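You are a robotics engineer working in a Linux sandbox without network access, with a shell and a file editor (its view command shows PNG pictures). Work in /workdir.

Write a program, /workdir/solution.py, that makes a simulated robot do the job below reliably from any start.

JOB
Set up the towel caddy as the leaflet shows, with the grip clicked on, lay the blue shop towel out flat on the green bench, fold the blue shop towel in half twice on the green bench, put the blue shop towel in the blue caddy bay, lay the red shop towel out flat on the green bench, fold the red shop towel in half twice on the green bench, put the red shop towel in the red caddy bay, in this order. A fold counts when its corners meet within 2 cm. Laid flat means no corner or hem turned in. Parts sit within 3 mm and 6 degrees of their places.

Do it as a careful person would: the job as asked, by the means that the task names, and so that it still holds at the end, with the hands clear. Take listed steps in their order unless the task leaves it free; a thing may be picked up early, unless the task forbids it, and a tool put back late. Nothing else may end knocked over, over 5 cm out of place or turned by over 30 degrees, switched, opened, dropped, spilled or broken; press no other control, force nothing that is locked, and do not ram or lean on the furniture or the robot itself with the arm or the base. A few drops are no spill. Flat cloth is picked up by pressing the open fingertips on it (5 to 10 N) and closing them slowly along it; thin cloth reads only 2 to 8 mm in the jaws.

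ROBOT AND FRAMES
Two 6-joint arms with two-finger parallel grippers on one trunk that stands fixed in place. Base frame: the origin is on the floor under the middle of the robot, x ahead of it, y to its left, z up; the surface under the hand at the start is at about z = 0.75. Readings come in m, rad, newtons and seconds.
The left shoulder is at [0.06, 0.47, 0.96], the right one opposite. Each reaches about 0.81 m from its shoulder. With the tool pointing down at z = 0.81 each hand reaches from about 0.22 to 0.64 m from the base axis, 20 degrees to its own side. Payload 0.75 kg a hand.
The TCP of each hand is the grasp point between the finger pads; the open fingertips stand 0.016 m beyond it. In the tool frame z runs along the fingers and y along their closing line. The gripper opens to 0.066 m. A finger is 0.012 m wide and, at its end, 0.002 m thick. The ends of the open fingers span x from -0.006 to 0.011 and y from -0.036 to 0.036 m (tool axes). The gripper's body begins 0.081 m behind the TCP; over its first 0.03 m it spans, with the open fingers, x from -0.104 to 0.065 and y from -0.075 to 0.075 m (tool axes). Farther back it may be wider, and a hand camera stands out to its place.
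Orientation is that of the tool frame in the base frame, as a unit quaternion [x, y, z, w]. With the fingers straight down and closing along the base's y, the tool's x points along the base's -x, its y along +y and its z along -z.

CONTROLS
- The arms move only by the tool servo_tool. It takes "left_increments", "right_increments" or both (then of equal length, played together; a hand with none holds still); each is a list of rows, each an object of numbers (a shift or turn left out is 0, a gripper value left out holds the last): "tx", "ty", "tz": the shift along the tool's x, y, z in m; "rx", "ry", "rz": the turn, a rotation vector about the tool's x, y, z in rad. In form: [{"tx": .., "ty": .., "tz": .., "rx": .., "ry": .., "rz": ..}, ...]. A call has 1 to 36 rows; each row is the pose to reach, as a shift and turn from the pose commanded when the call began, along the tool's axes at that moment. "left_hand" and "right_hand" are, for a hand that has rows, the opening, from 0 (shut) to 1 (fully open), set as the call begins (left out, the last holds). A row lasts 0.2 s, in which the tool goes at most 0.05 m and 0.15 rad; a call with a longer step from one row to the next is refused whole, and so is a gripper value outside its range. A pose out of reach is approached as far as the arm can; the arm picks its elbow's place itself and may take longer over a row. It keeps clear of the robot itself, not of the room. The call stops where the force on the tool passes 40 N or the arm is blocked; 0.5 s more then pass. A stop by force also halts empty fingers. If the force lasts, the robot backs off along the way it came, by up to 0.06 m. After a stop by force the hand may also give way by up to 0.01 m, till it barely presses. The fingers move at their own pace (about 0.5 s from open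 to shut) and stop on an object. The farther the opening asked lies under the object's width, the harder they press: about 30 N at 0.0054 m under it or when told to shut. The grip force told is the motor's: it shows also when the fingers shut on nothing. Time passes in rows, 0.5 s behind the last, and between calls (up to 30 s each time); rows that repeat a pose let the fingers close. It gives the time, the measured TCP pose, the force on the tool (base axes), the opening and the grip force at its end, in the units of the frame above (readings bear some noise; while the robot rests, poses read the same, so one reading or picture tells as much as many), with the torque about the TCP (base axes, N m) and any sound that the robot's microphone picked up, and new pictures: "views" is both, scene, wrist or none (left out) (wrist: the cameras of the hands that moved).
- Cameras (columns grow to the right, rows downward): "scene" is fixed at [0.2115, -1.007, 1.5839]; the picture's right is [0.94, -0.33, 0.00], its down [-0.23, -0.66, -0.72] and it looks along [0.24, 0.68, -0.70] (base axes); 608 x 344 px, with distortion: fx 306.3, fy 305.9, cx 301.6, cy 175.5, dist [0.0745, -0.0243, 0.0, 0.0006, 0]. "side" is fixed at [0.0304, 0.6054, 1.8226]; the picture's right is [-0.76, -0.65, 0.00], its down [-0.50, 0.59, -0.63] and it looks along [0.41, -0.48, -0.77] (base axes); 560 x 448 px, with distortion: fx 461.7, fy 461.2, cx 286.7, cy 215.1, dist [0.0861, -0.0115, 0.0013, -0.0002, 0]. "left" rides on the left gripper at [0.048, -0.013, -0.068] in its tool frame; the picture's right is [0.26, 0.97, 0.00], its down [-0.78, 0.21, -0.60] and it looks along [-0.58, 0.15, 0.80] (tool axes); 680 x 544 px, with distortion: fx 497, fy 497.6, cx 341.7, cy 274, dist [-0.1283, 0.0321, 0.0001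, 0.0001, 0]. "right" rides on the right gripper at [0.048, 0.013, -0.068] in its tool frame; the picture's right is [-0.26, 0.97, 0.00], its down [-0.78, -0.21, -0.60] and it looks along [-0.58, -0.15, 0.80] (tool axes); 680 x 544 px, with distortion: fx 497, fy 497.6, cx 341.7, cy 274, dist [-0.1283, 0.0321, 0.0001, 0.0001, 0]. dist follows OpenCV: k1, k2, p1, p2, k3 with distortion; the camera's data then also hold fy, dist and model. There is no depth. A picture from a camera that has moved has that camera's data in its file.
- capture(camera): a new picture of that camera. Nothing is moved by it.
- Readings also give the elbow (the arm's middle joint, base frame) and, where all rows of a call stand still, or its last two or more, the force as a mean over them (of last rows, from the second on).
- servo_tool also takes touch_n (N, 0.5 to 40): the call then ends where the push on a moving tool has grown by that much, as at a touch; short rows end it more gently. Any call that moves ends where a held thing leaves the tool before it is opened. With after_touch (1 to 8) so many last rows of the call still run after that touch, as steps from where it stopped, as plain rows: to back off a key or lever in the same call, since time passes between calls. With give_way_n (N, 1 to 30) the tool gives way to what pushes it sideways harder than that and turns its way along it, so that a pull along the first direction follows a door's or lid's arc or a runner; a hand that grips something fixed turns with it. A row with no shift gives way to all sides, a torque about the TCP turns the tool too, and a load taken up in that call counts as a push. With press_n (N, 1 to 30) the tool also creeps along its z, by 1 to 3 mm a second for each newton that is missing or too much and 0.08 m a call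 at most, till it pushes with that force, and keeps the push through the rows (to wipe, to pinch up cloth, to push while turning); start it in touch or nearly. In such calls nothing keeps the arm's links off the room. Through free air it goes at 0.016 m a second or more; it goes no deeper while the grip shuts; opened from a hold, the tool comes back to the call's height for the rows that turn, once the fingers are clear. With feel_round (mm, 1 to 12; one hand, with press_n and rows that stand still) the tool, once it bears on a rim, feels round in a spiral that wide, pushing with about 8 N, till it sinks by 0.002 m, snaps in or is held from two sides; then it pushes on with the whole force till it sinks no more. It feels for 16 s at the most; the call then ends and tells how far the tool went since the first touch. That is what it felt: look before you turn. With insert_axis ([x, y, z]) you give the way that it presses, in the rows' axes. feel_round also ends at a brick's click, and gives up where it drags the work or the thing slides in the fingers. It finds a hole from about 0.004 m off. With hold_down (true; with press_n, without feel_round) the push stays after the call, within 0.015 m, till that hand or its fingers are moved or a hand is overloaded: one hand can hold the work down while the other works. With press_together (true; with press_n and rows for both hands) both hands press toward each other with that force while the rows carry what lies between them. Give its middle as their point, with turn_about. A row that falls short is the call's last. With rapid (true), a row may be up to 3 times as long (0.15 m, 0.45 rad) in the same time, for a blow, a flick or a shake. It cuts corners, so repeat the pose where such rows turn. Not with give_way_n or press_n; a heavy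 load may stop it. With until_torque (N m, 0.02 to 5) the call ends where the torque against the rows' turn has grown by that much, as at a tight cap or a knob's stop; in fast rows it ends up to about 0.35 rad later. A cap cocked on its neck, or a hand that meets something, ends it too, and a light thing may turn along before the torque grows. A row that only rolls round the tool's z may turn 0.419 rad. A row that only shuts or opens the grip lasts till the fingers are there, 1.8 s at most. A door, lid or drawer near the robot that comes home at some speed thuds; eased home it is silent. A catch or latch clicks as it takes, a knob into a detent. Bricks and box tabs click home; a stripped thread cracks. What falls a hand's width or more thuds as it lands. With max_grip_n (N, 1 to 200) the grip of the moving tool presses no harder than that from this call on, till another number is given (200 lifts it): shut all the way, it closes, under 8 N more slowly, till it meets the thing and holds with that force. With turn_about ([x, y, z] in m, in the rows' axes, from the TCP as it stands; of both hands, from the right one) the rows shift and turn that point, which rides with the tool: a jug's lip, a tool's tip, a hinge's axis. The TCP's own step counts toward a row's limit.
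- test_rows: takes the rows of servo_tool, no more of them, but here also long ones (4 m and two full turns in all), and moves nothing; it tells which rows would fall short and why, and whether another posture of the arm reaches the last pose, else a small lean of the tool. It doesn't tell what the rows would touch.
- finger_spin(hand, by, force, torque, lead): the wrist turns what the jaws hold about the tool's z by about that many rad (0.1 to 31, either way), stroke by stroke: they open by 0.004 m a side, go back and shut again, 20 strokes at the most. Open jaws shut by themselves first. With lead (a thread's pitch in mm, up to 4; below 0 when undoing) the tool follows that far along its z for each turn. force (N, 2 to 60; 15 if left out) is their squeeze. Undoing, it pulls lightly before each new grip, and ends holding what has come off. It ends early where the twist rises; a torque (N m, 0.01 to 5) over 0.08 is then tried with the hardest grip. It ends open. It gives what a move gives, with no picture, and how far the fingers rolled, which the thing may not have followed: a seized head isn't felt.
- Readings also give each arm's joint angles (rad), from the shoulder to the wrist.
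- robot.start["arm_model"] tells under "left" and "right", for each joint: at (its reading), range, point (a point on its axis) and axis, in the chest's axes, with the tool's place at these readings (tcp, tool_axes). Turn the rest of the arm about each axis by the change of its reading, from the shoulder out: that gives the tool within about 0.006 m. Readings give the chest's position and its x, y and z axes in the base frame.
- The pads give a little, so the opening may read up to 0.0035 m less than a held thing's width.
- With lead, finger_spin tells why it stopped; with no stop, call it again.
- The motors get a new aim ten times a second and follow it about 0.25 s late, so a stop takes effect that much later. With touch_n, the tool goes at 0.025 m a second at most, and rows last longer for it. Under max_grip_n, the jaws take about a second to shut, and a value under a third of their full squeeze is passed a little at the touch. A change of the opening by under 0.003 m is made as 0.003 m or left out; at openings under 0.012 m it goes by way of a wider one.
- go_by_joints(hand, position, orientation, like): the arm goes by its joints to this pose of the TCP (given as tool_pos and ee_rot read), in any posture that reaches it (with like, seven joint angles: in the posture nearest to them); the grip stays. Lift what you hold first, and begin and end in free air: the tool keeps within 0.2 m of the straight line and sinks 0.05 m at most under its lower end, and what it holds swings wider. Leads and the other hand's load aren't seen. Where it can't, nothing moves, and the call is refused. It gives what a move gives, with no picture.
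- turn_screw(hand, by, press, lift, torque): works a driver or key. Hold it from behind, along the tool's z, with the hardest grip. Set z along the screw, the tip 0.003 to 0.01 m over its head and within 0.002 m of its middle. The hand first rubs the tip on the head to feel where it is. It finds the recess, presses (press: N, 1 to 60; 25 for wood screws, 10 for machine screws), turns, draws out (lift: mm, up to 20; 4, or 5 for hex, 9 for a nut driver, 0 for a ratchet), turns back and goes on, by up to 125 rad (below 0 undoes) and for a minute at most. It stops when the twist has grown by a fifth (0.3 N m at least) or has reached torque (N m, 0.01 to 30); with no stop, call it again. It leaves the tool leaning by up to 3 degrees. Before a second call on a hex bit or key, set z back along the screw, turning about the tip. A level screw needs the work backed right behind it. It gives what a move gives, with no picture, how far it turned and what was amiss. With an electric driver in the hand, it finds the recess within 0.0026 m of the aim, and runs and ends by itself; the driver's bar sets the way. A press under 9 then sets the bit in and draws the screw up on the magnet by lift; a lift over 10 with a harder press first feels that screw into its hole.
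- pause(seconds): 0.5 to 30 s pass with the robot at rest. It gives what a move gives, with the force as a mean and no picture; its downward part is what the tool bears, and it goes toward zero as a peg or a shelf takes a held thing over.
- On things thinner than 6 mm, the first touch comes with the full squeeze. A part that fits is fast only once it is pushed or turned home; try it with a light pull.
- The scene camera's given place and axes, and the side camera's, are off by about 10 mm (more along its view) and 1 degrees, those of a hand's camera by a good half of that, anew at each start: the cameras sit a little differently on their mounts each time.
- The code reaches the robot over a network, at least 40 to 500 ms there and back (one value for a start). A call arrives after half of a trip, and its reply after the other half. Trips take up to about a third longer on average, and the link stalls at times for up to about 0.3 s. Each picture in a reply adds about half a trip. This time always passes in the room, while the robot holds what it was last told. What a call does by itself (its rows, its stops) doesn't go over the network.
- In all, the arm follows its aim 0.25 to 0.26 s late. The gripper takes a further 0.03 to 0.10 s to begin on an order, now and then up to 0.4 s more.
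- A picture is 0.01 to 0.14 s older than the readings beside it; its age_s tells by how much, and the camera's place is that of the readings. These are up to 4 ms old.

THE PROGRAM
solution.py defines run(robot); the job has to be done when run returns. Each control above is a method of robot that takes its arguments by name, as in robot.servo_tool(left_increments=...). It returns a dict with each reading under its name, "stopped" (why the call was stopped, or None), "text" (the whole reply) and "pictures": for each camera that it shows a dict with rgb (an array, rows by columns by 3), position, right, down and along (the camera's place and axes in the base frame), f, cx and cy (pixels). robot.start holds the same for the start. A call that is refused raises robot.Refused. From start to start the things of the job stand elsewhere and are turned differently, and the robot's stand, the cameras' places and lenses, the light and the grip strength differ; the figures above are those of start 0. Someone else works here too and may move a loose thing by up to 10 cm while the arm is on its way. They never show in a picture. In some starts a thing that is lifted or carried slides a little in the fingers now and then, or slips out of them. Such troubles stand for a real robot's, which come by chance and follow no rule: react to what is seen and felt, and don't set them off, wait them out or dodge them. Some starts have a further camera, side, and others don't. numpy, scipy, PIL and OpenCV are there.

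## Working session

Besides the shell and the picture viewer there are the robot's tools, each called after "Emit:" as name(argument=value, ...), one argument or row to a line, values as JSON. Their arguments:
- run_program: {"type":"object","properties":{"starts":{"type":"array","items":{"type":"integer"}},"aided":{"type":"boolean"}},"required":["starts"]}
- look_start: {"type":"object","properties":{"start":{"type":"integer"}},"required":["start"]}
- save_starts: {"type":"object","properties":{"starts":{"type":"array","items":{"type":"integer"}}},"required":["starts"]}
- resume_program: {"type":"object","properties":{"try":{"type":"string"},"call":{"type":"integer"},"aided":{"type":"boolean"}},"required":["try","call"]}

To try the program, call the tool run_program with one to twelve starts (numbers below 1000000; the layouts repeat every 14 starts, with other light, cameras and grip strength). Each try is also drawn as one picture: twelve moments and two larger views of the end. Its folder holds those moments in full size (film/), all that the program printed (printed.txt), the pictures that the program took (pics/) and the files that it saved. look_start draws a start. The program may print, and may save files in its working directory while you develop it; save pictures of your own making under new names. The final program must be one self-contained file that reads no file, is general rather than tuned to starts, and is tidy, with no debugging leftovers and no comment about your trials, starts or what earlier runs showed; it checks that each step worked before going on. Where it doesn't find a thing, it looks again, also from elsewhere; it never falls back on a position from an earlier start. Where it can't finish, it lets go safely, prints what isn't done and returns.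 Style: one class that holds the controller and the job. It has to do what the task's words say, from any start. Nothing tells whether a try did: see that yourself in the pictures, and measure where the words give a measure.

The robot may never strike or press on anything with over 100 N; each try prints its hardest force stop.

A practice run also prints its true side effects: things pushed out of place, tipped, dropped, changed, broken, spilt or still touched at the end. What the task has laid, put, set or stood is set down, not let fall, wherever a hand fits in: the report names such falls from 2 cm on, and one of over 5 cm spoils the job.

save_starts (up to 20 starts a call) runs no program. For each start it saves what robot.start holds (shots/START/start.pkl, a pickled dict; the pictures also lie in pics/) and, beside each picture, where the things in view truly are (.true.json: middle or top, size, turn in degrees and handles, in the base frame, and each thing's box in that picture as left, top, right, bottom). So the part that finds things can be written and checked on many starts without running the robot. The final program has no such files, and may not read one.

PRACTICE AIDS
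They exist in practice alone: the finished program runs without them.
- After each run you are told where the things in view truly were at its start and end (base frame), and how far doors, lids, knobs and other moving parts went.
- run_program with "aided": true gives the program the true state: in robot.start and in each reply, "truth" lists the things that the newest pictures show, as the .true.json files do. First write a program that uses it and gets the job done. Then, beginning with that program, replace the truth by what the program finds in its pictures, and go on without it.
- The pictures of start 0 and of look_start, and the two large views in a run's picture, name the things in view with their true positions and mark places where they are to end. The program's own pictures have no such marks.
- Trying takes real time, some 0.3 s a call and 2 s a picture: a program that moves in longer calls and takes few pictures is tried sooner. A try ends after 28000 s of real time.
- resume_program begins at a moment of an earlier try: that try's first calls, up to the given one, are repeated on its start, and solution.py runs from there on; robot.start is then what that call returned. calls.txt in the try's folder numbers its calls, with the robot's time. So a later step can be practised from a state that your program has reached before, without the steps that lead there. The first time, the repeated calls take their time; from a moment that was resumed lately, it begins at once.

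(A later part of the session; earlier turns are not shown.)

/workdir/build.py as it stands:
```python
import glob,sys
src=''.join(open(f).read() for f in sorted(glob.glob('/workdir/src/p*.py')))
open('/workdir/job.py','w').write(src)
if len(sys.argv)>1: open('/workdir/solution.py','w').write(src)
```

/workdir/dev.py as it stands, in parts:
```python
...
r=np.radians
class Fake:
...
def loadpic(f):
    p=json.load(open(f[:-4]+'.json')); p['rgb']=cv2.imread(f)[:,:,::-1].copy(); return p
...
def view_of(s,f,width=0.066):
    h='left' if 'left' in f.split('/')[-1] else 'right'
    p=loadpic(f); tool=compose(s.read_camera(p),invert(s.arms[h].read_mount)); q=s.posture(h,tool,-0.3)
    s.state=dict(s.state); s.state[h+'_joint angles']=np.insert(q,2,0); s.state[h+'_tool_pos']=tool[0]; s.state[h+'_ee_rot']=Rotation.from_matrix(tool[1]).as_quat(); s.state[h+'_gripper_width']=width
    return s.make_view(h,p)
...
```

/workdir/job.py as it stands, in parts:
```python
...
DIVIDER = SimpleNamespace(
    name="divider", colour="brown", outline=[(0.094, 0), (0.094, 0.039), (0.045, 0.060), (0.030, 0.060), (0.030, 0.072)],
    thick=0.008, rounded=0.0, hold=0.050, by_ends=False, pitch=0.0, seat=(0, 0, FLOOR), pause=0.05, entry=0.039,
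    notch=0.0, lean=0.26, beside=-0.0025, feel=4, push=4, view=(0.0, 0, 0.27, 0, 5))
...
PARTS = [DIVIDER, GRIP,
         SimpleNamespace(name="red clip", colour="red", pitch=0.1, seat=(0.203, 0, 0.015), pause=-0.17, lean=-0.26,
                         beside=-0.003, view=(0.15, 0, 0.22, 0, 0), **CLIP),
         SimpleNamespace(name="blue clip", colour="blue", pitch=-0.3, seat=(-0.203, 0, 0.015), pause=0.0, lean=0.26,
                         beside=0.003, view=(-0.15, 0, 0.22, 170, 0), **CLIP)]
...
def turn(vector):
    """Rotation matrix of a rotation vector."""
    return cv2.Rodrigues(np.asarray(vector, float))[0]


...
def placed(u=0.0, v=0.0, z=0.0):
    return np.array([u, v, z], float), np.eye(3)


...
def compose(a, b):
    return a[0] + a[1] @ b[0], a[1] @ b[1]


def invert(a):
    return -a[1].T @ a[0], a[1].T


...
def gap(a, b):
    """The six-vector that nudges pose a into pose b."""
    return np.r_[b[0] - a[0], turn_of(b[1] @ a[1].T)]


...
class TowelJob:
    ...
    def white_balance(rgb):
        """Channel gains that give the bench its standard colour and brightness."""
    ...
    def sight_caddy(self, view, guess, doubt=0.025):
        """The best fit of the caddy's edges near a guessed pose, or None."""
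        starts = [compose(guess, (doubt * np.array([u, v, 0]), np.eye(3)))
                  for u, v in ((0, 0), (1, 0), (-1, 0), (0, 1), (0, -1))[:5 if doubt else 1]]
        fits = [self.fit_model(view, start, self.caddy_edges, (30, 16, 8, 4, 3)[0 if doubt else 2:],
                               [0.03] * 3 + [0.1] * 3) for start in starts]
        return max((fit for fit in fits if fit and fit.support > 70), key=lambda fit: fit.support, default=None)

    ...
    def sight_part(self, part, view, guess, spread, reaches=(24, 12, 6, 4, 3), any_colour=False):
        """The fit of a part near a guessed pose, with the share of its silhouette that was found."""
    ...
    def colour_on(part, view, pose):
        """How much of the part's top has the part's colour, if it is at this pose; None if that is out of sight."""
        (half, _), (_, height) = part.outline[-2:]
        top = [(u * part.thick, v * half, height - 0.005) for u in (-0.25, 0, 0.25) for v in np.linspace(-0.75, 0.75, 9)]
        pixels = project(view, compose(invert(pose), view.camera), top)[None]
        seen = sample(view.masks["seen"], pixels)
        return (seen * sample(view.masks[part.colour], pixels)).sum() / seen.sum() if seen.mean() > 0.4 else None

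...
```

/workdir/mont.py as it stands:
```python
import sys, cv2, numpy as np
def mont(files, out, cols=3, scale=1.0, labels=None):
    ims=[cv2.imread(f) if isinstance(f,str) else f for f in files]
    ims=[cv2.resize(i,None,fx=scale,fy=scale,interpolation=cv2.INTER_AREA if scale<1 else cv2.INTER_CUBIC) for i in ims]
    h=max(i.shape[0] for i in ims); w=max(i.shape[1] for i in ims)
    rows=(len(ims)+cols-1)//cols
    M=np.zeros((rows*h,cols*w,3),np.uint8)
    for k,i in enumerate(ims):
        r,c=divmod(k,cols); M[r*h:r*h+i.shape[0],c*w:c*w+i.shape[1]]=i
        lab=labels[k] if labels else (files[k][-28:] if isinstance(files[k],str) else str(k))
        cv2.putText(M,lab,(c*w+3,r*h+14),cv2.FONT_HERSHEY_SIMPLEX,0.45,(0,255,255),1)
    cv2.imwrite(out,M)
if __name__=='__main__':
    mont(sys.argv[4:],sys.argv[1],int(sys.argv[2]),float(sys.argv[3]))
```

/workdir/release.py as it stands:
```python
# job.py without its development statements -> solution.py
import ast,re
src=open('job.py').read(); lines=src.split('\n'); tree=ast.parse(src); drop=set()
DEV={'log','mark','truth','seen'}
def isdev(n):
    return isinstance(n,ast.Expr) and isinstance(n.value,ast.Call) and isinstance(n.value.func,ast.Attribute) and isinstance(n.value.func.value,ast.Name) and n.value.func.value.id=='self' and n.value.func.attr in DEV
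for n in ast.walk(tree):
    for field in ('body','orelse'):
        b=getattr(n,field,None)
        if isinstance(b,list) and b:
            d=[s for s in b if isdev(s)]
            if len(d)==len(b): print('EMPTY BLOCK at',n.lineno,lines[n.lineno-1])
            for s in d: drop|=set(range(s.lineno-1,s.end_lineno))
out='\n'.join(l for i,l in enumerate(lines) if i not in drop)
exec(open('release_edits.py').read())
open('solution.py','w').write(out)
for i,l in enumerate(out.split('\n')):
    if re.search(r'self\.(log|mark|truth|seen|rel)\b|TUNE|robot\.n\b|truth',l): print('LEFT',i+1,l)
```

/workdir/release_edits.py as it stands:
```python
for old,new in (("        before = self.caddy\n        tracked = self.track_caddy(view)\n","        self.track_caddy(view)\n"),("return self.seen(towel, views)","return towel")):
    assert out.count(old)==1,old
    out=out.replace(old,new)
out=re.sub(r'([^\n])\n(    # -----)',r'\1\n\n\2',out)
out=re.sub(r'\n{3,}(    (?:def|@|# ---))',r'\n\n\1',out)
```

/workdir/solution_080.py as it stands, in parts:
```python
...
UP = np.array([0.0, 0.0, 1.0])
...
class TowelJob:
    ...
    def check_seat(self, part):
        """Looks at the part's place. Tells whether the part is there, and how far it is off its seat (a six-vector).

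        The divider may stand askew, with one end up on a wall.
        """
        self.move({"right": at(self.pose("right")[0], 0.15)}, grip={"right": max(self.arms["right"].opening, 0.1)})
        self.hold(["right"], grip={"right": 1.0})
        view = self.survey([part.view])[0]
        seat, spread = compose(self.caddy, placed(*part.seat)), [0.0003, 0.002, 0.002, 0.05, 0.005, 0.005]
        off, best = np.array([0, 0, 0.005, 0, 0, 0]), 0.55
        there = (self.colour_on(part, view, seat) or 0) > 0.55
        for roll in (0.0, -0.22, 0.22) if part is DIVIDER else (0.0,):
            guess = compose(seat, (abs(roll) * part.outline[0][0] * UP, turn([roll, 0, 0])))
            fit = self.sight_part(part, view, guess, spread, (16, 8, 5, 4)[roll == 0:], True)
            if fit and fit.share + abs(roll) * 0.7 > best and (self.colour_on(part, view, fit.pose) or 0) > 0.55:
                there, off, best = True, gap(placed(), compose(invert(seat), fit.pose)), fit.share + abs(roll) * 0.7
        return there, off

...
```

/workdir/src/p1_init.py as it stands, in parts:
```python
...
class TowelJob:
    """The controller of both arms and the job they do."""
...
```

View /workdir/runs/080_start253/film.png

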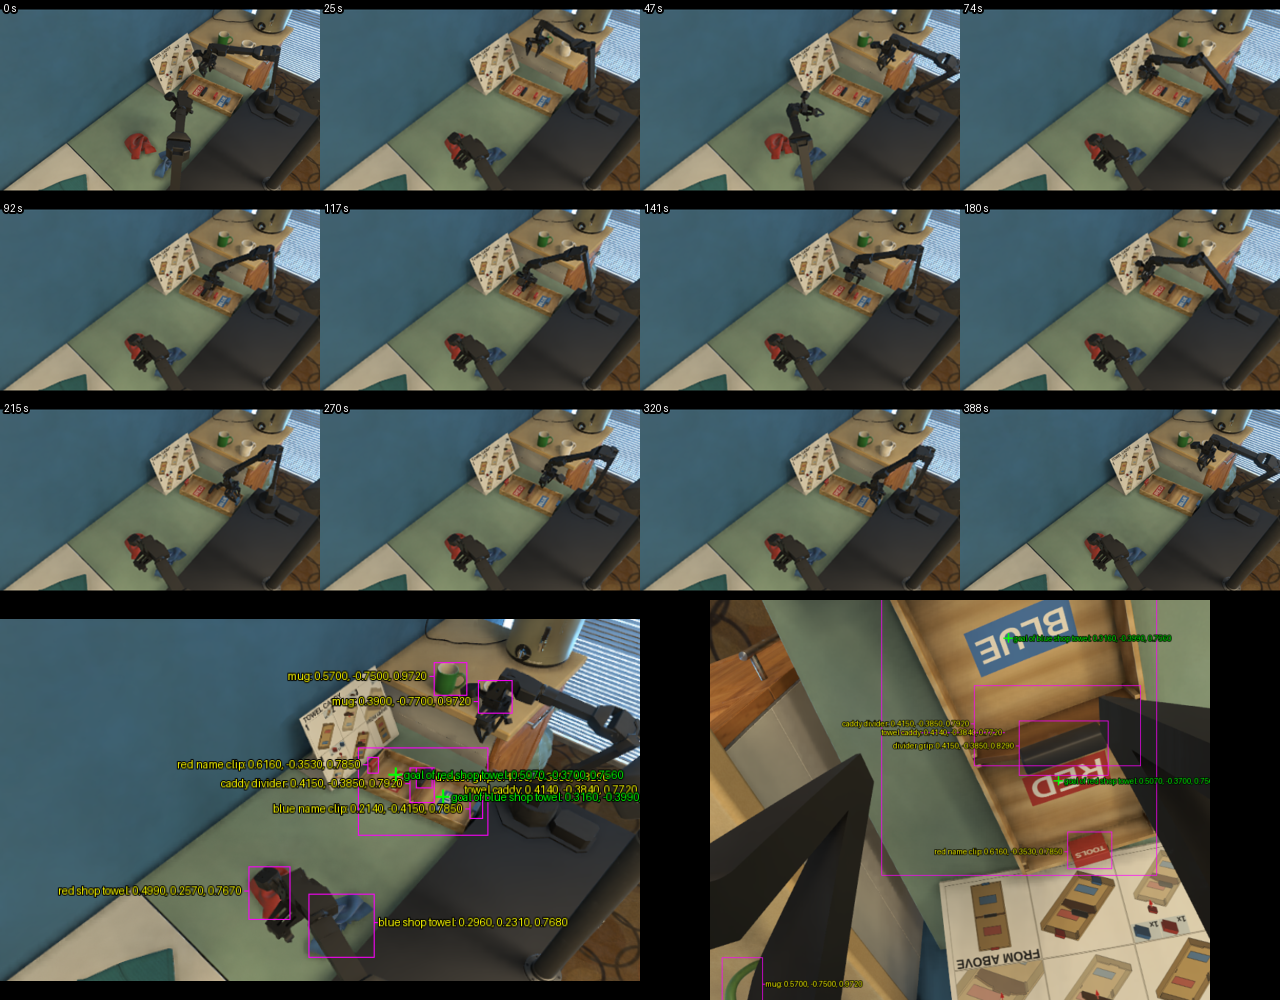

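```bash
cd /workdir && python3 - <<'E'
import cv2,numpy as np,glob
def mont(fs,out,cols=4,w=480):
    ims=[]
    for f in fs:
        im=cv2.imread(f); im=cv2.resize(im,(w,int(w*.8)),interpolation=cv2.INTER_AREA); cv2.putText(im,f.split('start')[1].replace('/pics/',' ')[:-4],(5,18),0,.6,(0,255,255),2); ims.append(im)
    while len(ims)%cols: ims.append(ims[0]*0)
    cv2.imwrite(out,np.vstack([np.hstack(ims[i:i+cols]) for i in range(0,len(ims),cols)]))
a=sorted(glob.glob('runs/080_start253/pics/*right.png'))
mont([f for f in a if int(f.split('/')[-1][:3]) in (160,182,199,215,246,262,275,146)],'m253.png')
b=sorted(glob.glob('runs/080_start247/pics/*right.png')); print([f.split('/')[-1][:3] for f in b])
mont([f for f in b if int(f.split('/')[-1][:3])>=50][:16],'m247.png',4,440)
E
```

```text
['000', '003', '006', '008', '011', '013', '016', '018', '021', '023', '044', '046', '050', '057', '074', '077', '085', '101', '104', '111', '127', '130', '137', '152', '155', '162', '177', '180', '187', '201']
```

View /workdir/m253.png

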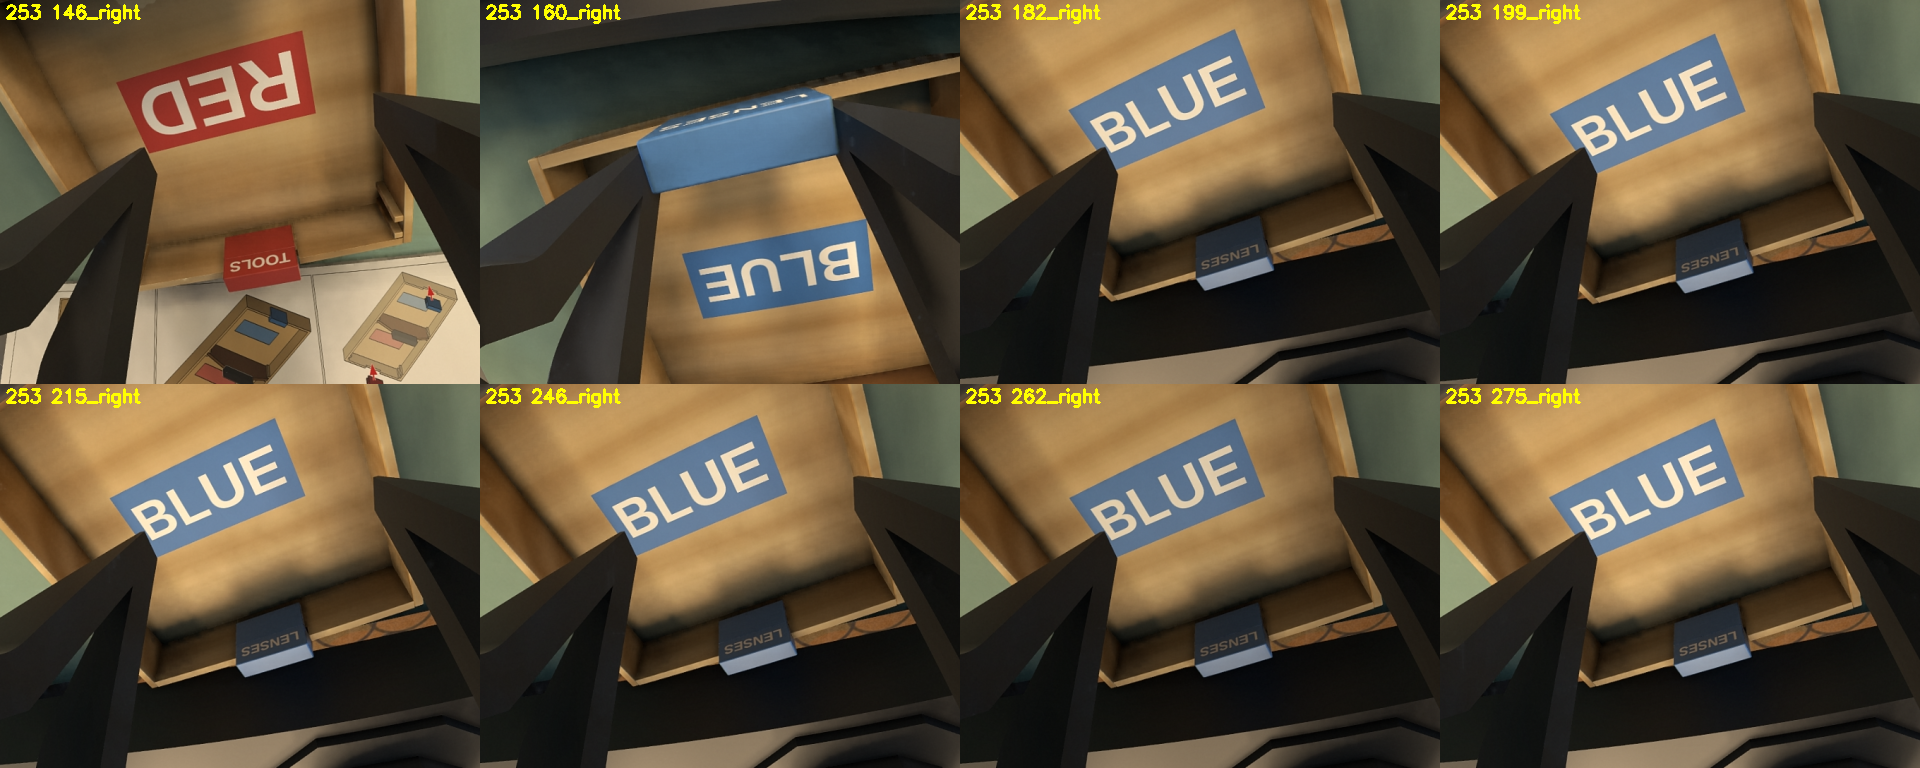

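View /workdir/m247.png

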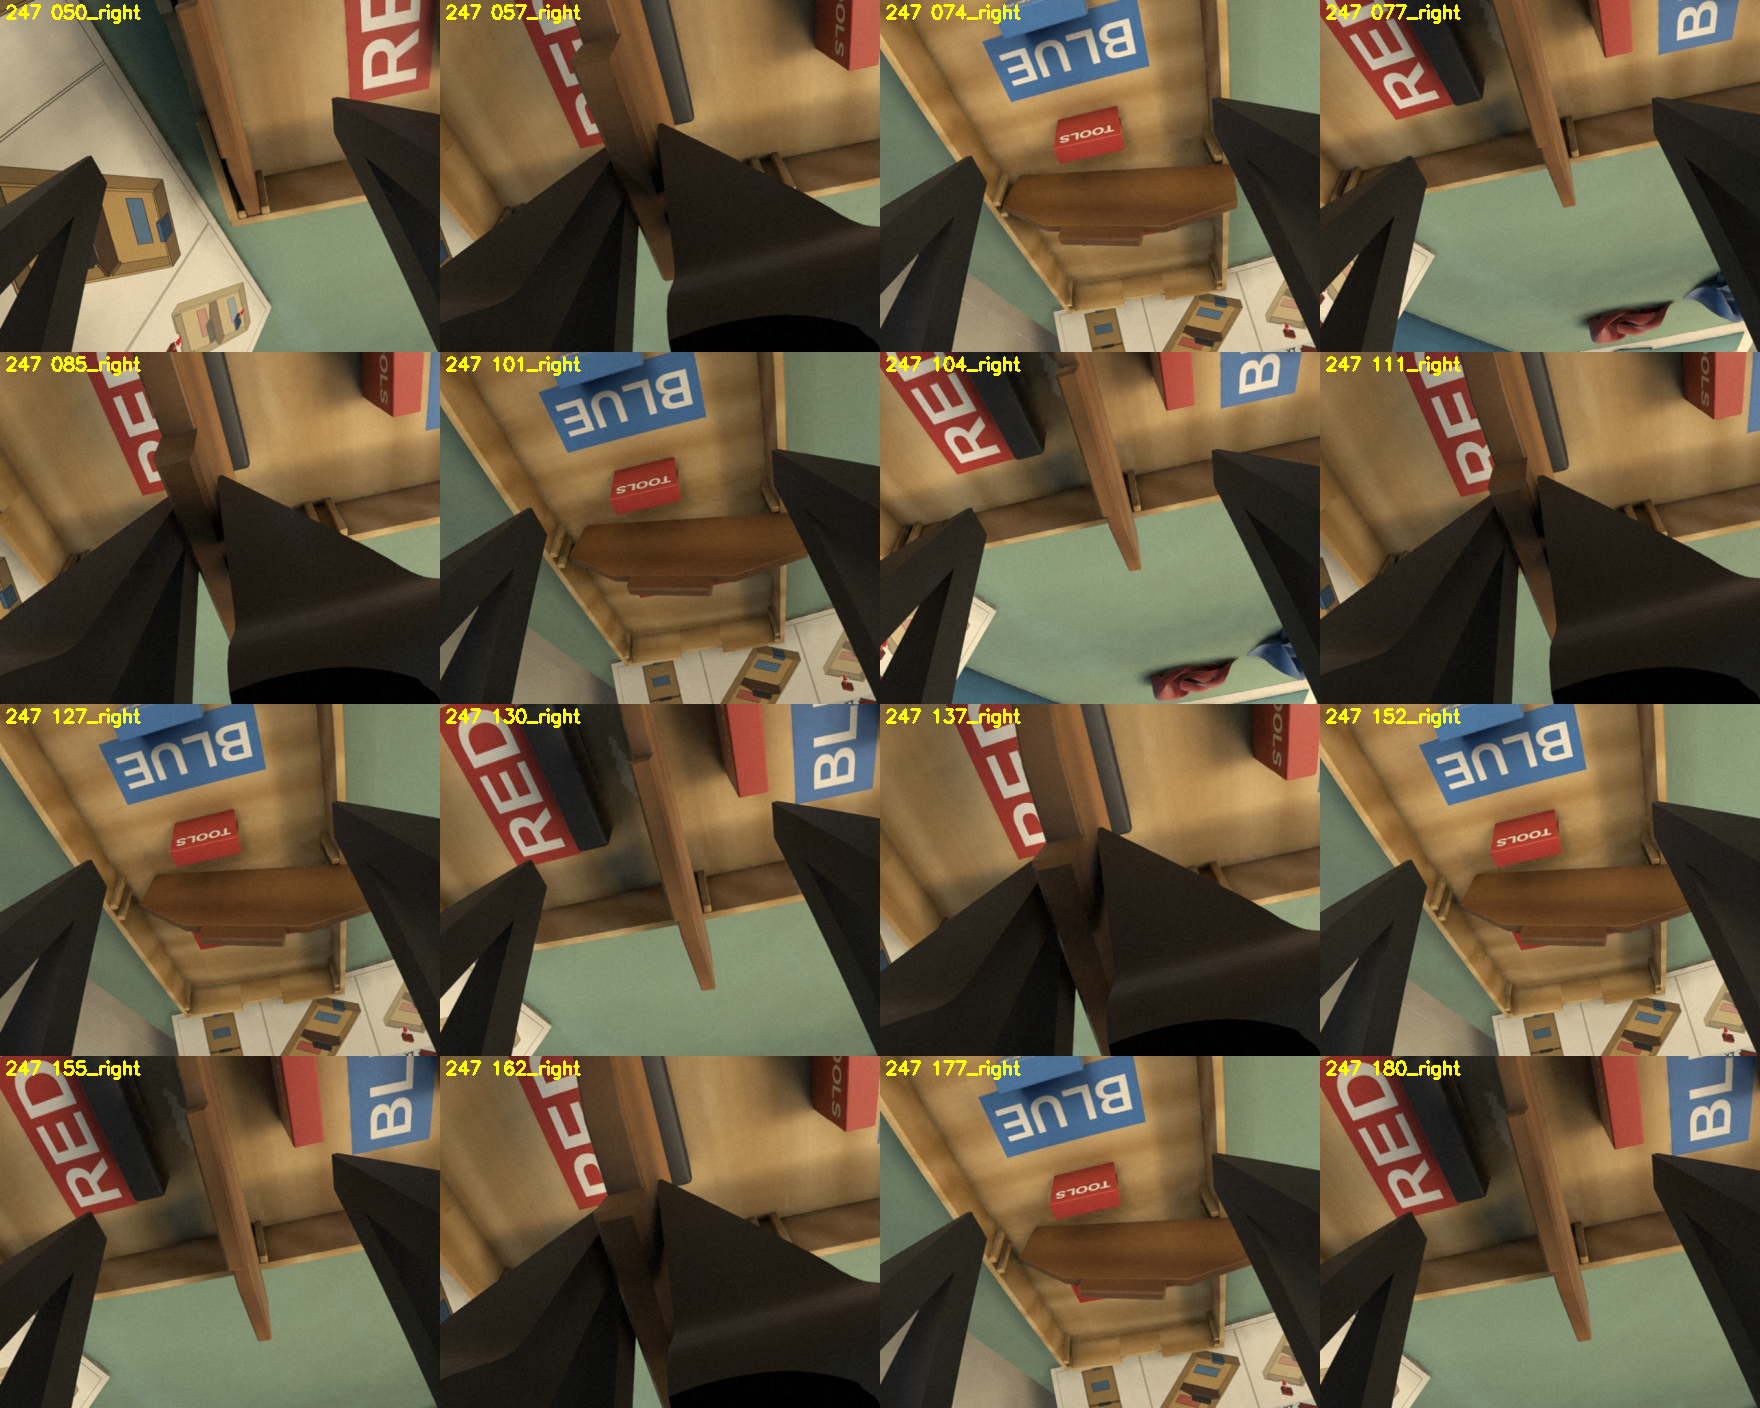

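```bash
cd /workdir && sed -n '/    def look(self/,/^$/p' solution.py; sed -n '/    def sight_caddy(self/,/^$/p' solution.py; sed -n '/    def part_edges/,/^$/p' solution.py; cat dev.py | head -30 | cut -c1-220; cat runs/080_start253/pics/182_right.json | head -c 700; grep -h -i "seat\|press\|click" runs/079_start23[3-6]/log.txt | cut -c1-170 | head -40
```

```text
    def look(self, hand):
        return self.make_view(hand, self.robot.capture(camera=hand)["pictures"][hand])

    def sight_caddy(self, view, guess, doubt=0.025):
        """The best fit of the caddy's edges near a guessed pose, or None."""
        starts = [compose(guess, (doubt * np.array([u, v, 0]), np.eye(3)))
                  for u, v in ((0, 0), (1, 0), (-1, 0), (0, 1), (0, -1))[:5 if doubt else 1]]
        fits = [self.fit_model(view, start, self.caddy_edges, (30, 16, 8, 4, 3)[0 if doubt else 2:],
                               [0.03] * 3 + [0.1] * 3) for start in starts]
        return max((fit for fit in fits if fit and fit.support > 70), key=lambda fit: fit.support, default=None)

    def part_edges(part, eye, any_colour=False):
        """The part's silhouette, seen from a point in its frame."""
        ring = np.array([(0, v, z) for v, z in part.outline] + [(0, -v, z) for v, z in part.outline[::-1]])
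        normals = unit(np.cross(np.roll(ring, -1, 0) - ring, [1, 0, 0]))
        facing = ((eye - ring) * normals).sum(1) > 0
        half, corners, lines = np.array([part.thick / 2, 0, 0]), [], []
        for k, (start, end) in enumerate(zip(ring, np.roll(ring, -1, 0))):
            corners += [(start + side * half, end + side * half, normals[k] + [side, 0, 0]) for side in (-1, 1)
                        if facing[k] != (side * eye[0] > half[0])]
            if facing[k] != facing[k - 1]:
                corners.append((start - half, start + half, normals[k] + normals[k - 1]))
        for start, end, outward in corners:
            along = unit(end - start)
            grazing = unit(np.cross(along, start - eye))
            shift = part.rounded * (grazing * np.sign(grazing @ outward) - outward)
            lines.append(edge(start + shift + part.rounded * along, end + shift - part.rounded * along, outward,
                              *(("seen", "seen") if any_colour else (part.colour, "not " + part.colour)), 0.002))
        return lines

import sys,pickle,time,json,glob,os; sys.path.insert(0,'/workdir')
from job import *
from mont import mont
np.set_printoptions(linewidth=200,suppress=True,precision=1)
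r=np.radians
class Fake:
    def __init__(s,st): s.start=pickle.load(open(f'/workdir/shots/{st}/start.pkl','rb'))
def loadpic(f):
    p=json.load(open(f[:-4]+'.json')); p['rgb']=cv2.imread(f)[:,:,::-1].copy(); return p
def bgr(v,sc=1,gamma=1):
    im=np.clip(255*(np.maximum(v.rgb[:,:,::-1],0)/255)**gamma,0,255).astype(np.uint8)
    return cv2.resize(im,None,fx=sc,fy=sc,interpolation=cv2.INTER_CUBIC) if sc!=1 else np.ascontiguousarray(im)
def drawsegs(v,thing,segs,im,sc=1,col=(0,255,0)):
    cam=compose(invert(thing),v.camera)
    for a,b in segs:
        P=np.linspace(a,b,12)
        if ((P-cam[0])@cam[1][:,2]).min()<0.02: continue
        uv=(project(v,cam,P)+0.5)*sc-0.5
        cv2.polylines(im,[(uv*16).round().astype(np.int32)],False,col,1,cv2.LINE_AA,4)
    return im
def rect(u0,u1,v0,v1,z):
    P=[(u0,v0,z),(u1,v0,z),(u1,v1,z),(u0,v1,z)]; return [(np.array(P[i]),np.array(P[(i+1)%4])) for i in range(4)]
def box(u0,u1,v0,v1,z0,z1):
    return rect(u0,u1,v0,v1,z0)+rect(u0,u1,v0,v1,z1)+[(np.array([u,v,z0]),np.array([u,v,z1])) for u in (u0,u1) for v in (v0,v1)]
rot=lambda im: cv2.rotate(im,cv2.ROTATE_180)
def true_caddy(st):
    t=[t for t in json.load(open(f'/workdir/shots/{st%14}/pics/000_right.true.json'))['things'] if t['name']=='towel caddy'][0]
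    return (np.array([*t['centre'][:2],0.75]),turn([0,0,r(t['yaw']+90)]))
def view_of(s,f,width=0.066):
    h='left' if 'left' in f.split('/')[-1] else 'right'
{"position": [0.3872, -0.4488, 0.95], "right": [-0.3169, -0.9482, -0.022], "down": [-0.7631, 0.2411, 0.5997], "along": [-0.5633, 0.2069, -0.8], "f": 497.0, "cx": 341.7, "cy": 274.0, "fy": 497.6, "dist": [-0.1283, 0.0321, 0.0001, 0.0001, 0], "model": "radial", "age_s": 0.017}[52 80s] press 4 [-0.5, -0.6, 54.9] [-11.8, -4.2, 9.9]
[59 90s] seated divider True 0.649 [0.0182, 1.5, 1.2, 6.0, -5.0, 4.6]
[78 116s] press 4 [-0.6, -2.3, 74.8] [0.4, 0.0, 14.8]
[79 117s] press 8 [0.2, -2.1, 74.7] [-11.3, -2.6, 19.0]
[80 118s] press 12 [0.0, -2.0, 73.5] [-11.7, -3.9, 24.1]
[87 127s] seated grip True 1.0 [0.668, 0.54, 0.476, -1.3, 0.106, 1.0]
[112 164s] press 4 [201.8, -0.8, 56.5] [16.9, 0.7, 15.4]
[113 165s] press 8 [203.0, -0.6, 56.5] [-24.0, -1.9, 18.9]
[119 173s] seated red clip True 0.9 [0.378, -0.0814, 0.619, -3.8, -1.8, -1.8]
[144 207s] press 4 [-203.6, 0.0, 57.6] [3.2, 1.3, 12.5]
[145 208s] press 8 [-203.3, -0.1, 57.4] [-2.3, -3.6, 24.8]
[151 216s] seated blue clip True 0.94 [-0.106, 0.567, 1.2, 0.2, -1.4, -0.688]
[52 105s] press 4 [-1.1, 1.6, 53.9] [4.2, 0.8, 13.7]
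[59 116s] seated divider True 0.765 [0.402, 0.267, -0.3, -1.4, -8.3, 3.4]
[78 152s] press 4 [-0.6, -0.8, 75.0] [-8.0, -1.4, 17.3]
[79 153s] press 8 [-0.6, -0.8, 74.9] [-4.3, -2.8, 23.4]
[80 155s] press 12 [-0.5, -0.9, 73.9] [0.9, -0.9, 31.7]
[87 165s] seated grip True 1.0 [0.486, 0.629, 0.711, -4.2, 0.098, 0.678]
[112 215s] press 4 [200.7, -0.3, 55.6] [-0.2, 0.9, 10.3]
[113 216s] press 8 [202.3, -0.1, 55.5] [-22.5, 0.1, 17.7]
[119 224s] seated red clip True 0.94 [0.302, 0.232, 0.542, -1.6, -2.0, -1.2]
[144 272s] press 4 [-202.0, 0.6, 57.0] [-10.5, -4.7, 18.1]
[145 273s] press 8 [-201.5, 0.6, 56.6] [5.6, 0.6, 32.0]
[151 284s] seated blue clip True 0.82 [-0.179, -0.386, 0.119, 6.1, -2.2, -1.3]
[52 87s] press 4 [-0.9, -2.8, 55.5] [-13.9, -1.4, 10.5]
[59 97s] seated divider True 0.636 [0.5, -1.4, 0.0, -8.4, -8.6, -9.1]
[78 126s] press 4 [-0.7, -1.3, 75.7] [4.5, -0.3, 16.6]
[79 127s] press 8 [-0.3, -1.2, 75.6] [-11.9, -3.9, 19.7]
[80 128s] press 12 [-0.2, -1.7, 74.5] [-8.0, -3.7, 23.4]
[87 138s] seated grip True 1.0 [0.68, -0.443, 0.477, -5.4, -0.0848, 1.2]
[112 180s] press 4 [202.3, 0.7, 59.6] [-18.7, -2.4, 9.0]
[113 181s] press 8 [202.7, 0.4, 59.8] [-16.4, -0.1, 16.1]
[119 188s] seated red clip True 0.55 [0.0, 0.0, 5.0, 0.0, 0.0, 0.0]
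[128 203s] press 4 [200.9, 0.1, 56.1] [-19.4, -1.9, 6.4]
[129 204s] press 8 [201.6, -0.4, 55.8] [-9.4, -0.4, 18.5]
[134 210s] seated red clip True 0.9 [0.445, -0.865, -0.0213, -8.1, -0.797, -2.6]
[159 249s] press 4 [-202.0, -0.2, 57.6] [3.0, 1.5, 15.8]
[160 250s] press 8 [-201.3, -0.5, 57.0] [0.8, -1.1, 33.9]
[166 260s] seated blue clip True 0.88 [0.0498, 1.2, 0.0403, 5.2, -1.4, -0.691]
[52 81s] press 4 [-0.6, -1.7, 57.0] [-8.9, 0.1, 7.1]
```

```bash
cd /workdir && sed -n 30,40p dev.py | cut -c1-220; cat > t60.py <<'E'
from dev import *
import multiprocessing as mp
def prep(d,f):
    s=TowelJob(SimpleNamespace(start=Fake(0).start,Refused=KeyError))
    s.arms['right'].gains=s.white_balance(loadpic(d+'/pics/000_right.png')['rgb'])
    v=view_of(s,f); return s,v
def check(a):
    st,n,part,cad=a; d=f'runs/080_start{st}'; s,v=prep(d,f'{d}/pics/{n:03d}_right.png')
    g=(np.array([cad[0],cad[1],.75]),turn([0,0,r(cad[2]+90)])); fit=s.sight_caddy(v,g); seat=compose(fit.pose,placed(*part.seat))
    out=[f'{st} {n} support {fit.support} colour {s.colour_on(part,v,seat)}']
    spread=[0.0003,0.002,0.002,0.05,0.005,0.005]
    for roll,side in ([(0,0),(-.22,0),(.22,0),(.225,.01),(.235,.02),(.25,.03),(-.235,-.02)] if part is DIVIDER else [(0,0)]):
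        guess=compose(seat,(np.array([0,side,abs(roll)*part.outline[0][0]]),turn([roll,0,0])))
        for anyc in (True,False)[:2-(part is DIVIDER)]:
            f=s.sight_part(part,v,guess,spread,(16,8,5,4)[roll==0:],anyc)
            if f: out.append(f'   {roll} {side} {anyc} share {f.share:.2f} colour {s.colour_on(part,v,f.pose)} off {gap(placed(),compose(invert(seat),f.pose))*1000}')
    return '\n'.join(out)
if __name__=='__main__':
    J=[(253,n,PARTS[3],(.414,-.384,-81)) for n in (182,199,275)]+[(247,n,DIVIDER,(.418,-.401,-100)) for n in (74,101,127,177)]+[(253,74,DIVIDER,(.416,-.383,-82))]
    with mp.Pool(4) as p: print('\n'.join(p.map(check,J)))
E
timeout 100 python3 t60.py; grep -h "seated .* clip" -B1 runs/07[89]*/log.txt | python3 -c "
import sys,re
L=[l for l in sys.stdin if l[0]=='[']
R=[]
for a,b in zip(L,L[1:]):
    if 'press' in a and 'seated' in b:
        z=eval(a.split(' ',4)[4].split('] [')[0]+']')[2]; m=re.search(r'(True|False) ([\d.]+) (\[.*\])',b); R.append((z,m[1][0],float(m[2]),eval(m[3])[2]))
print(sorted(R))"
```

```text
    h='left' if 'left' in f.split('/')[-1] else 'right'
    p=loadpic(f); tool=compose(s.read_camera(p),invert(s.arms[h].read_mount)); q=s.posture(h,tool,-0.3)
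    s.state=dict(s.state); s.state[h+'_joint angles']=np.insert(q,2,0); s.state[h+'_tool_pos']=tool[0]; s.state[h+'_ee_rot']=Rotation.from_matrix(tool[1]).as_quat(); s.state[h+'_gripper_width']=width
    return s.make_view(h,p)
def plane(v,cam,origin,ax,ay,xr,yr,sc=6,lab='',gamma=.7,tick=10):
    """rectified image of the plane origin+x*ax+y*ay (mm ranges), cam in same frame"""
    xs=np.arange(xr[0],xr[1],1/sc); ys=np.arange(yr[1],yr[0],-1/sc); X,Y=np.meshgrid(xs,ys)
    P=np.array(origin)/1000+(X[...,None]*np.array(ax)+Y[...,None]*np.array(ay))/1000
    px=project(v,cam,P).reshape(*X.shape,2).astype(np.float32)
    im=cv2.remap(v.rgb.astype(np.float32),px[...,0],px[...,1],cv2.INTER_CUBIC); im=np.ascontiguousarray(np.clip(255*(np.maximum(im,0)/200)**gamma,0,255).astype(np.uint8)[:,:,::-1])
    for x in range(int(np.ceil(xr[0]/tick))*tick,int(xr[1]),tick):
253 182 support 101 colour 0.5975308418273926
   0 0 True share 0.90 colour 0.37109658122062683 off [-0.3  0.1  0.5  7.6  0.7 -1.8]
   0 0 False share 0.54 colour 0.344952791929245 off [-0.1  0.2  0.8 11.7 -1.3 -1.4]
253 199 support 98 colour 0.6187363862991333
   0 0 True share 0.88 colour 0.37893974781036377 off [-0.1  0.6  0.8  5.2  1.9 -1.2]
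   0 0 False share 0.54 colour 0.34887436032295227 off [-0.1  0.8  0.9  9.2 -0.4 -1.3]
253 275 support 101 colour 0.41278138756752014
   0 0 True share 0.91 colour 0.36122003197669983 off [-0.2  0.5  0.2  4.4  0.5 -0.7]
   0 0 False share 0.55 colour 0.345824271440506 off [-0.2  0.8  0.3  6.8 -1.5 -0.6]
247 74 support 141 colour 1.0
   0 0 True share 0.39 colour 1.0 off [-0.2 -4.4  0.   1.6  5.3  1.1]
   0 0 False share 0.12 colour 1.0 off [ 0.2  3.5  5.  16.2  1.6  3.3]
247 101 support 142 colour 1.0
   0 0 True share 0.35 colour 1.0 off [-0.2 -4.3 -1.1  0.9  4.2 -0.1]
   0 0 False share 0.03 colour 1.0 off [ 0.  -0.7  0.4 -4.6 -0.8  0.7]
247 127 support 152 colour 1.0
   0 0 True share 0.35 colour 1.0 off [ 0.  -3.4 -1.3  7.4  3.8 -3.4]
   0 0 False share 0.04 colour 0.9920116066932678 off [  0.1   1.2   1.1 -52.1  -0.3   0.4]
247 177 support 152 colour 1.0
   0 0 True share 0.36 colour 1.0 off [-0.  -4.2 -1.4 -7.2  4.1 -1.8]
   0 0 False share 0.04 colour 0.8345679044723511 off [ 0.1 -1.9  3.8  9.1  0.4  1.2]
253 74 support 197 colour 0.9968046545982361
   0 0 True share 0.48 colour 1.0 off [ 0.5 -2.3  0.   1.2 -1.2 -7.1]
   0 0 False share 0.49 colour 1.0 off [ 0.2 -2.3 -0.5 13.7  2.5 -7. ]
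[(55.1, 'T', 0.97, -0.233), (55.1, 'T', 0.99, 0.556), (55.2, 'T', 0.96, 0.337), (55.2, 'T', 1.0, 0.129), (55.3, 'T', 0.9, 0.545), (55.4, 'T', 0.93, 0.414), (55.4, 'T', 1.0, 0.0325), (55.5, 'T', 0.94, 0.542), (55.5, 'T', 0.99, -0.345), (55.6, 'T', 0.98, -0.496), (55.6, 'T', 0.99, -0.128), (55.6, 'T', 1.0, -0.0218), (55.6, 'T', 1.0, 0.12), (55.7, 'T', 0.97, 0.292), (55.8, 'T', 0.9, -0.0213), (55.8, 'T', 0.97, 0.401), (55.8, 'T', 0.98, 0.17), (56.0, 'T', 0.9, 0.657), (56.0, 'T', 0.98, -0.386), (56.0, 'T', 1.0, 0.483), (56.1, 'T', 1.0, 0.676), (56.1, 'T', 1.0, 0.87), (56.4, 'T', 0.93, 0.975), (56.5, 'T', 0.88, 0.23), (56.5, 'T', 0.9, 0.619), (56.6, 'T', 0.81, 0.139), (56.6, 'T', 0.82, -0.272), (56.6, 'T', 0.82, 0.119), (56.6, 'T', 0.91, 0.782), (56.7, 'T', 0.8, 0.066), (56.7, 'T', 0.84, 0.717), (56.7, 'T', 0.88, 0.522), (56.7, 'T', 0.9, 0.371), (56.8, 'T', 0.88, 0.722), (56.8, 'T', 0.9, 0.464), (56.9, 'T', 0.83, 0.543), (56.9, 'T', 0.84, 0.0625), (56.9, 'T', 0.84, 0.941), (56.9, 'T', 0.92, 0.814), (57.0, 'T', 0.83, 0.11), (57.0, 'T', 0.85, -0.086), (57.0, 'T', 0.88, 0.0403), (57.1, 'T', 0.88, 0.136), (57.2, 'T', 0.92, 0.792), (57.3, 'T', 0.88, 0.319), (57.4, 'T', 0.8, 0.592), (57.4, 'T', 0.94, 1.2), (59.8, 'T', 0.55, 5.0)]
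```

```bash
cd /workdir && sed -i 's/st,n,part,cad=a; d=/st,n,part,cad=a; part=DIVIDER if part.name=="divider" else part; d=/' t60.py && timeout 100 python3 t60.py | grep -v "^$" | sed -n '10,60p'
```

```text
247 74 support 141 colour 1.0
   0 0 True share 0.39 colour 1.0 off [-0.2 -4.4  0.   1.6  5.3  1.1]
   -0.22 0 True share 0.22 colour 0.8148148059844971 off [   0.    -2.1   21.7 -223.8    1.7   -2.7]
   0.22 0 True share 0.48 colour 0.7943355441093445 off [  0.4  -1.6  20.1 236.6  -9.1   0.5]
   0.225 0.01 True share 0.85 colour 1.0 off [  1.2  11.1  21.8 233.5 -23.7  -0.9]
   0.235 0.02 True share 0.85 colour 1.0 off [  1.1  11.2  21.9 234.  -24.5  -0.5]
   0.25 0.03 True share 0.45 colour 0.6222221851348877 off [  0.2  24.5  26.4 220.2  -6.3  -8.5]
   -0.235 -0.02 True share 0.22 colour 0.5925925970077515 off [   0.   -18.2   23.6 -209.9   -0.3    1.5]
247 101 support 142 colour 1.0
   0 0 True share 0.35 colour 1.0 off [-0.2 -4.3 -1.1  0.9  4.2 -0.1]
   -0.22 0 True share 0.20 colour 0.8466231226921082 off [   0.    -3.8   21.1 -235.2    1.5    0.3]
   0.22 0 True share 0.56 colour 0.7086419463157654 off [  0.5   1.3  19.  217.7  -7.5  -4.9]
   0.225 0.01 True share 0.51 colour 0.9000726342201233 off [  0.2  13.   22.1 232.   -5.    3.3]
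   0.235 0.02 True share 0.85 colour 0.9710965752601624 off [  1.1  20.7  22.5 231.4 -19.3   7. ]
   0.25 0.03 True share 0.83 colour 0.9915758967399597 off [  0.9  21.1  22.8 229.7 -20.8   5.1]
   -0.235 -0.02 True share 0.20 colour 0.5899781584739685 off [   0.   -18.7   22.  -201.9   -1.6    1.2]
247 127 support 152 colour 1.0
   0 0 True share 0.35 colour 1.0 off [ 0.  -3.4 -1.3  7.4  3.8 -3.4]
   -0.22 0 True share 0.25 colour 0.742919385433197 off [   0.1   -2.6   20.6 -224.3    0.5   -4.1]
   0.22 0 True share 0.51 colour 0.5365287065505981 off [ -0.    1.3  17.4 242.3   1.5   0.2]
   0.225 0.01 True share 0.58 colour 0.742919385433197 off [  0.2  11.7  19.7 233.2  -4.6  -4.1]
   0.235 0.02 True share 0.48 colour 0.9857661724090576 off [  0.4  22.3  22.  249.6 -11.5   2.3]
   0.25 0.03 True share 0.87 colour 0.9352214932441711 off [  0.9  30.1  23.2 249.1 -15.    5.6]
   -0.235 -0.02 True share 0.26 colour 0.3924473524093628 off [   0.   -20.4   23.7 -193.6    1.6   -1. ]
247 177 support 152 colour 1.0
   0 0 True share 0.36 colour 1.0 off [-0.  -4.2 -1.4 -7.2  4.1 -1.8]
   -0.22 0 True share 0.20 colour 0.6681190729141235 off [  -0.1   -2.2   22.1 -226.1    1.6    1.4]
   0.22 0 True share 0.45 colour 0.5299927592277527 off [ -0.2   0.6  17.4 240.8   1.6  -3.4]
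   0.225 0.01 True share 0.57 colour 0.6785765886306763 off [  0.3  12.   19.4 243.5  -4.2  -1.1]
   0.235 0.02 True share 0.52 colour 0.9079157710075378 off [  0.4  24.2  22.4 249.8 -11.2  -1. ]
   0.25 0.03 True share 0.87 colour 0.9298474788665771 off [  0.8  30.5  23.3 252.4 -14.    3.2]
   -0.235 -0.02 True share 0.20 colour 0.42716047167778015 off [  -0.1  -21.    23.  -211.2    1.2    1.7]
253 74 support 197 colour 0.9968046545982361
   0 0 True share 0.48 colour 1.0 off [ 0.5 -2.3  0.   1.2 -1.2 -7.1]
   -0.22 0 True share 0.23 colour 0.0 off [   0.    -1.8   16.2 -245.4    0.1   -5.3]
   0.22 0 True share 0.26 colour 0.0 off [ -0.1   2.4  17.7 240.8  -1.5   0.1]
   0.225 0.01 True share 0.19 colour 0.07320261746644974 off [ -0.   11.5  16.2 257.   -3.1   2.1]
   0.235 0.02 True share 0.19 colour 0.0 off [ -0.   21.6  19.2 222.8   0.2   0.7]
   0.25 0.03 True share 0.22 colour 0.0 off [ -0.1  25.1  19.7 219.2  -1.3  -2.8]
   -0.235 -0.02 True share 0.19 colour 0.034567903727293015 off [  -0.1  -22.8   21.1 -239.2    1.8    2.7]
```

```bash
cd /workdir && cat > e83.py <<'E'
import glob
def suball(old,new):
    fs=[f for f in glob.glob('src/p*.py') if old in open(f).read()]; assert len(fs)==1,(old,fs)
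    s=open(fs[0]).read(); open(fs[0],'w').write(s.replace(old,new))
suball('''        for roll in (0.0, -0.22, 0.22) if part is DIVIDER else (0.0,):
            guess = compose(seat, (abs(roll) * part.outline[0][0] * UP, turn([roll, 0, 0])))
''','''        askew = [(side * (0.22 + out), side * out) for side in (-1, 1) for out in (0, 0.01, 0.02, 0.03) if part is DIVIDER]
        for roll, aside in [(0.0, 0.0), *askew]:
            guess = compose(seat, (np.array([0, aside, abs(roll) * part.outline[0][0]]), turn([roll, 0, 0])))
''')
suball('''            if fit and fit.share + abs(roll) * 0.7 > best and (self.colour_on(part, view, fit.pose) or 0) > 0.55:
                there, off, best = True, gap(placed(), compose(invert(seat), fit.pose)), fit.share + abs(roll) * 0.7
''','''            score = fit.share + 0.15 * (roll != 0) if fit else 0.0
            if score > best and (self.colour_on(part, view, fit.pose) or 0) > (0.15 if fit.share > 0.78 else 0.55):
                there, off, best = True, gap(placed(), compose(invert(seat), fit.pose)), score
''')
suball('''        The divider may stand askew, with one end up on a wall.
''','''        The divider may stand askew, with one end up on a wall. A part in shadow shows little of its colour,
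        so less of that is asked for where its edges fit well.
''')
E
python3 e83.py && python3 build.py && python3 release.py && python3 unused.py && diff solution_080.py solution.py; cp solution.py final081.py
cat > solution.py <<'E'
import sys; sys.path.insert(0,'/workdir')
import numpy as np
from final081 import TowelJob, JobError
class T(TowelJob):
    def check_seat(s,part):
        there,off=super().check_seat(part); print(round(s.state['time_s']),part.name,there,(off*1000).round(1).tolist()); return there,off
    def put_away(s,colour): pass
def run(robot): T(robot).run()
E
```

```text
uncalled __init__
unused top set()
undefined set()
self undefined set() self unused {'__init__', 'run'}
classes ['JobError', 'TowelJob'] longest line 130
1040c1040,1041
<         The divider may stand askew, with one end up on a wall.
---
>         The divider may stand askew, with one end up on a wall. A part in shadow shows little of its colour,
>         so less of that is asked for where its edges fit well.
1048,1049c1049,1051
<         for roll in (0.0, -0.22, 0.22) if part is DIVIDER else (0.0,):
<             guess = compose(seat, (abs(roll) * part.outline[0][0] * UP, turn([roll, 0, 0])))
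---
>         askew = [(side * (0.22 + out), side * out) for side in (-1, 1) for out in (0, 0.01, 0.02, 0.03) if part is DIVIDER]
>         for roll, aside in [(0.0, 0.0), *askew]:
>             guess = compose(seat, (np.array([0, aside, abs(roll) * part.outline[0][0]]), turn([roll, 0, 0])))
1051,1052c1053,1055
<             if fit and fit.share + abs(roll) * 0.7 > best and (self.colour_on(part, view, fit.pose) or 0) > 0.55:
<                 there, off, best = True, gap(placed(), compose(invert(seat), fit.pose)), fit.share + abs(roll) * 0.7
---
>             score = fit.share + 0.15 * (roll != 0) if fit else 0.0
>             if score > best and (self.colour_on(part, view, fit.pose) or 0) > (0.15 if fit.share > 0.78 else 0.55):
>                 there, off, best = True, gap(placed(), compose(invert(seat), fit.pose)), score
```

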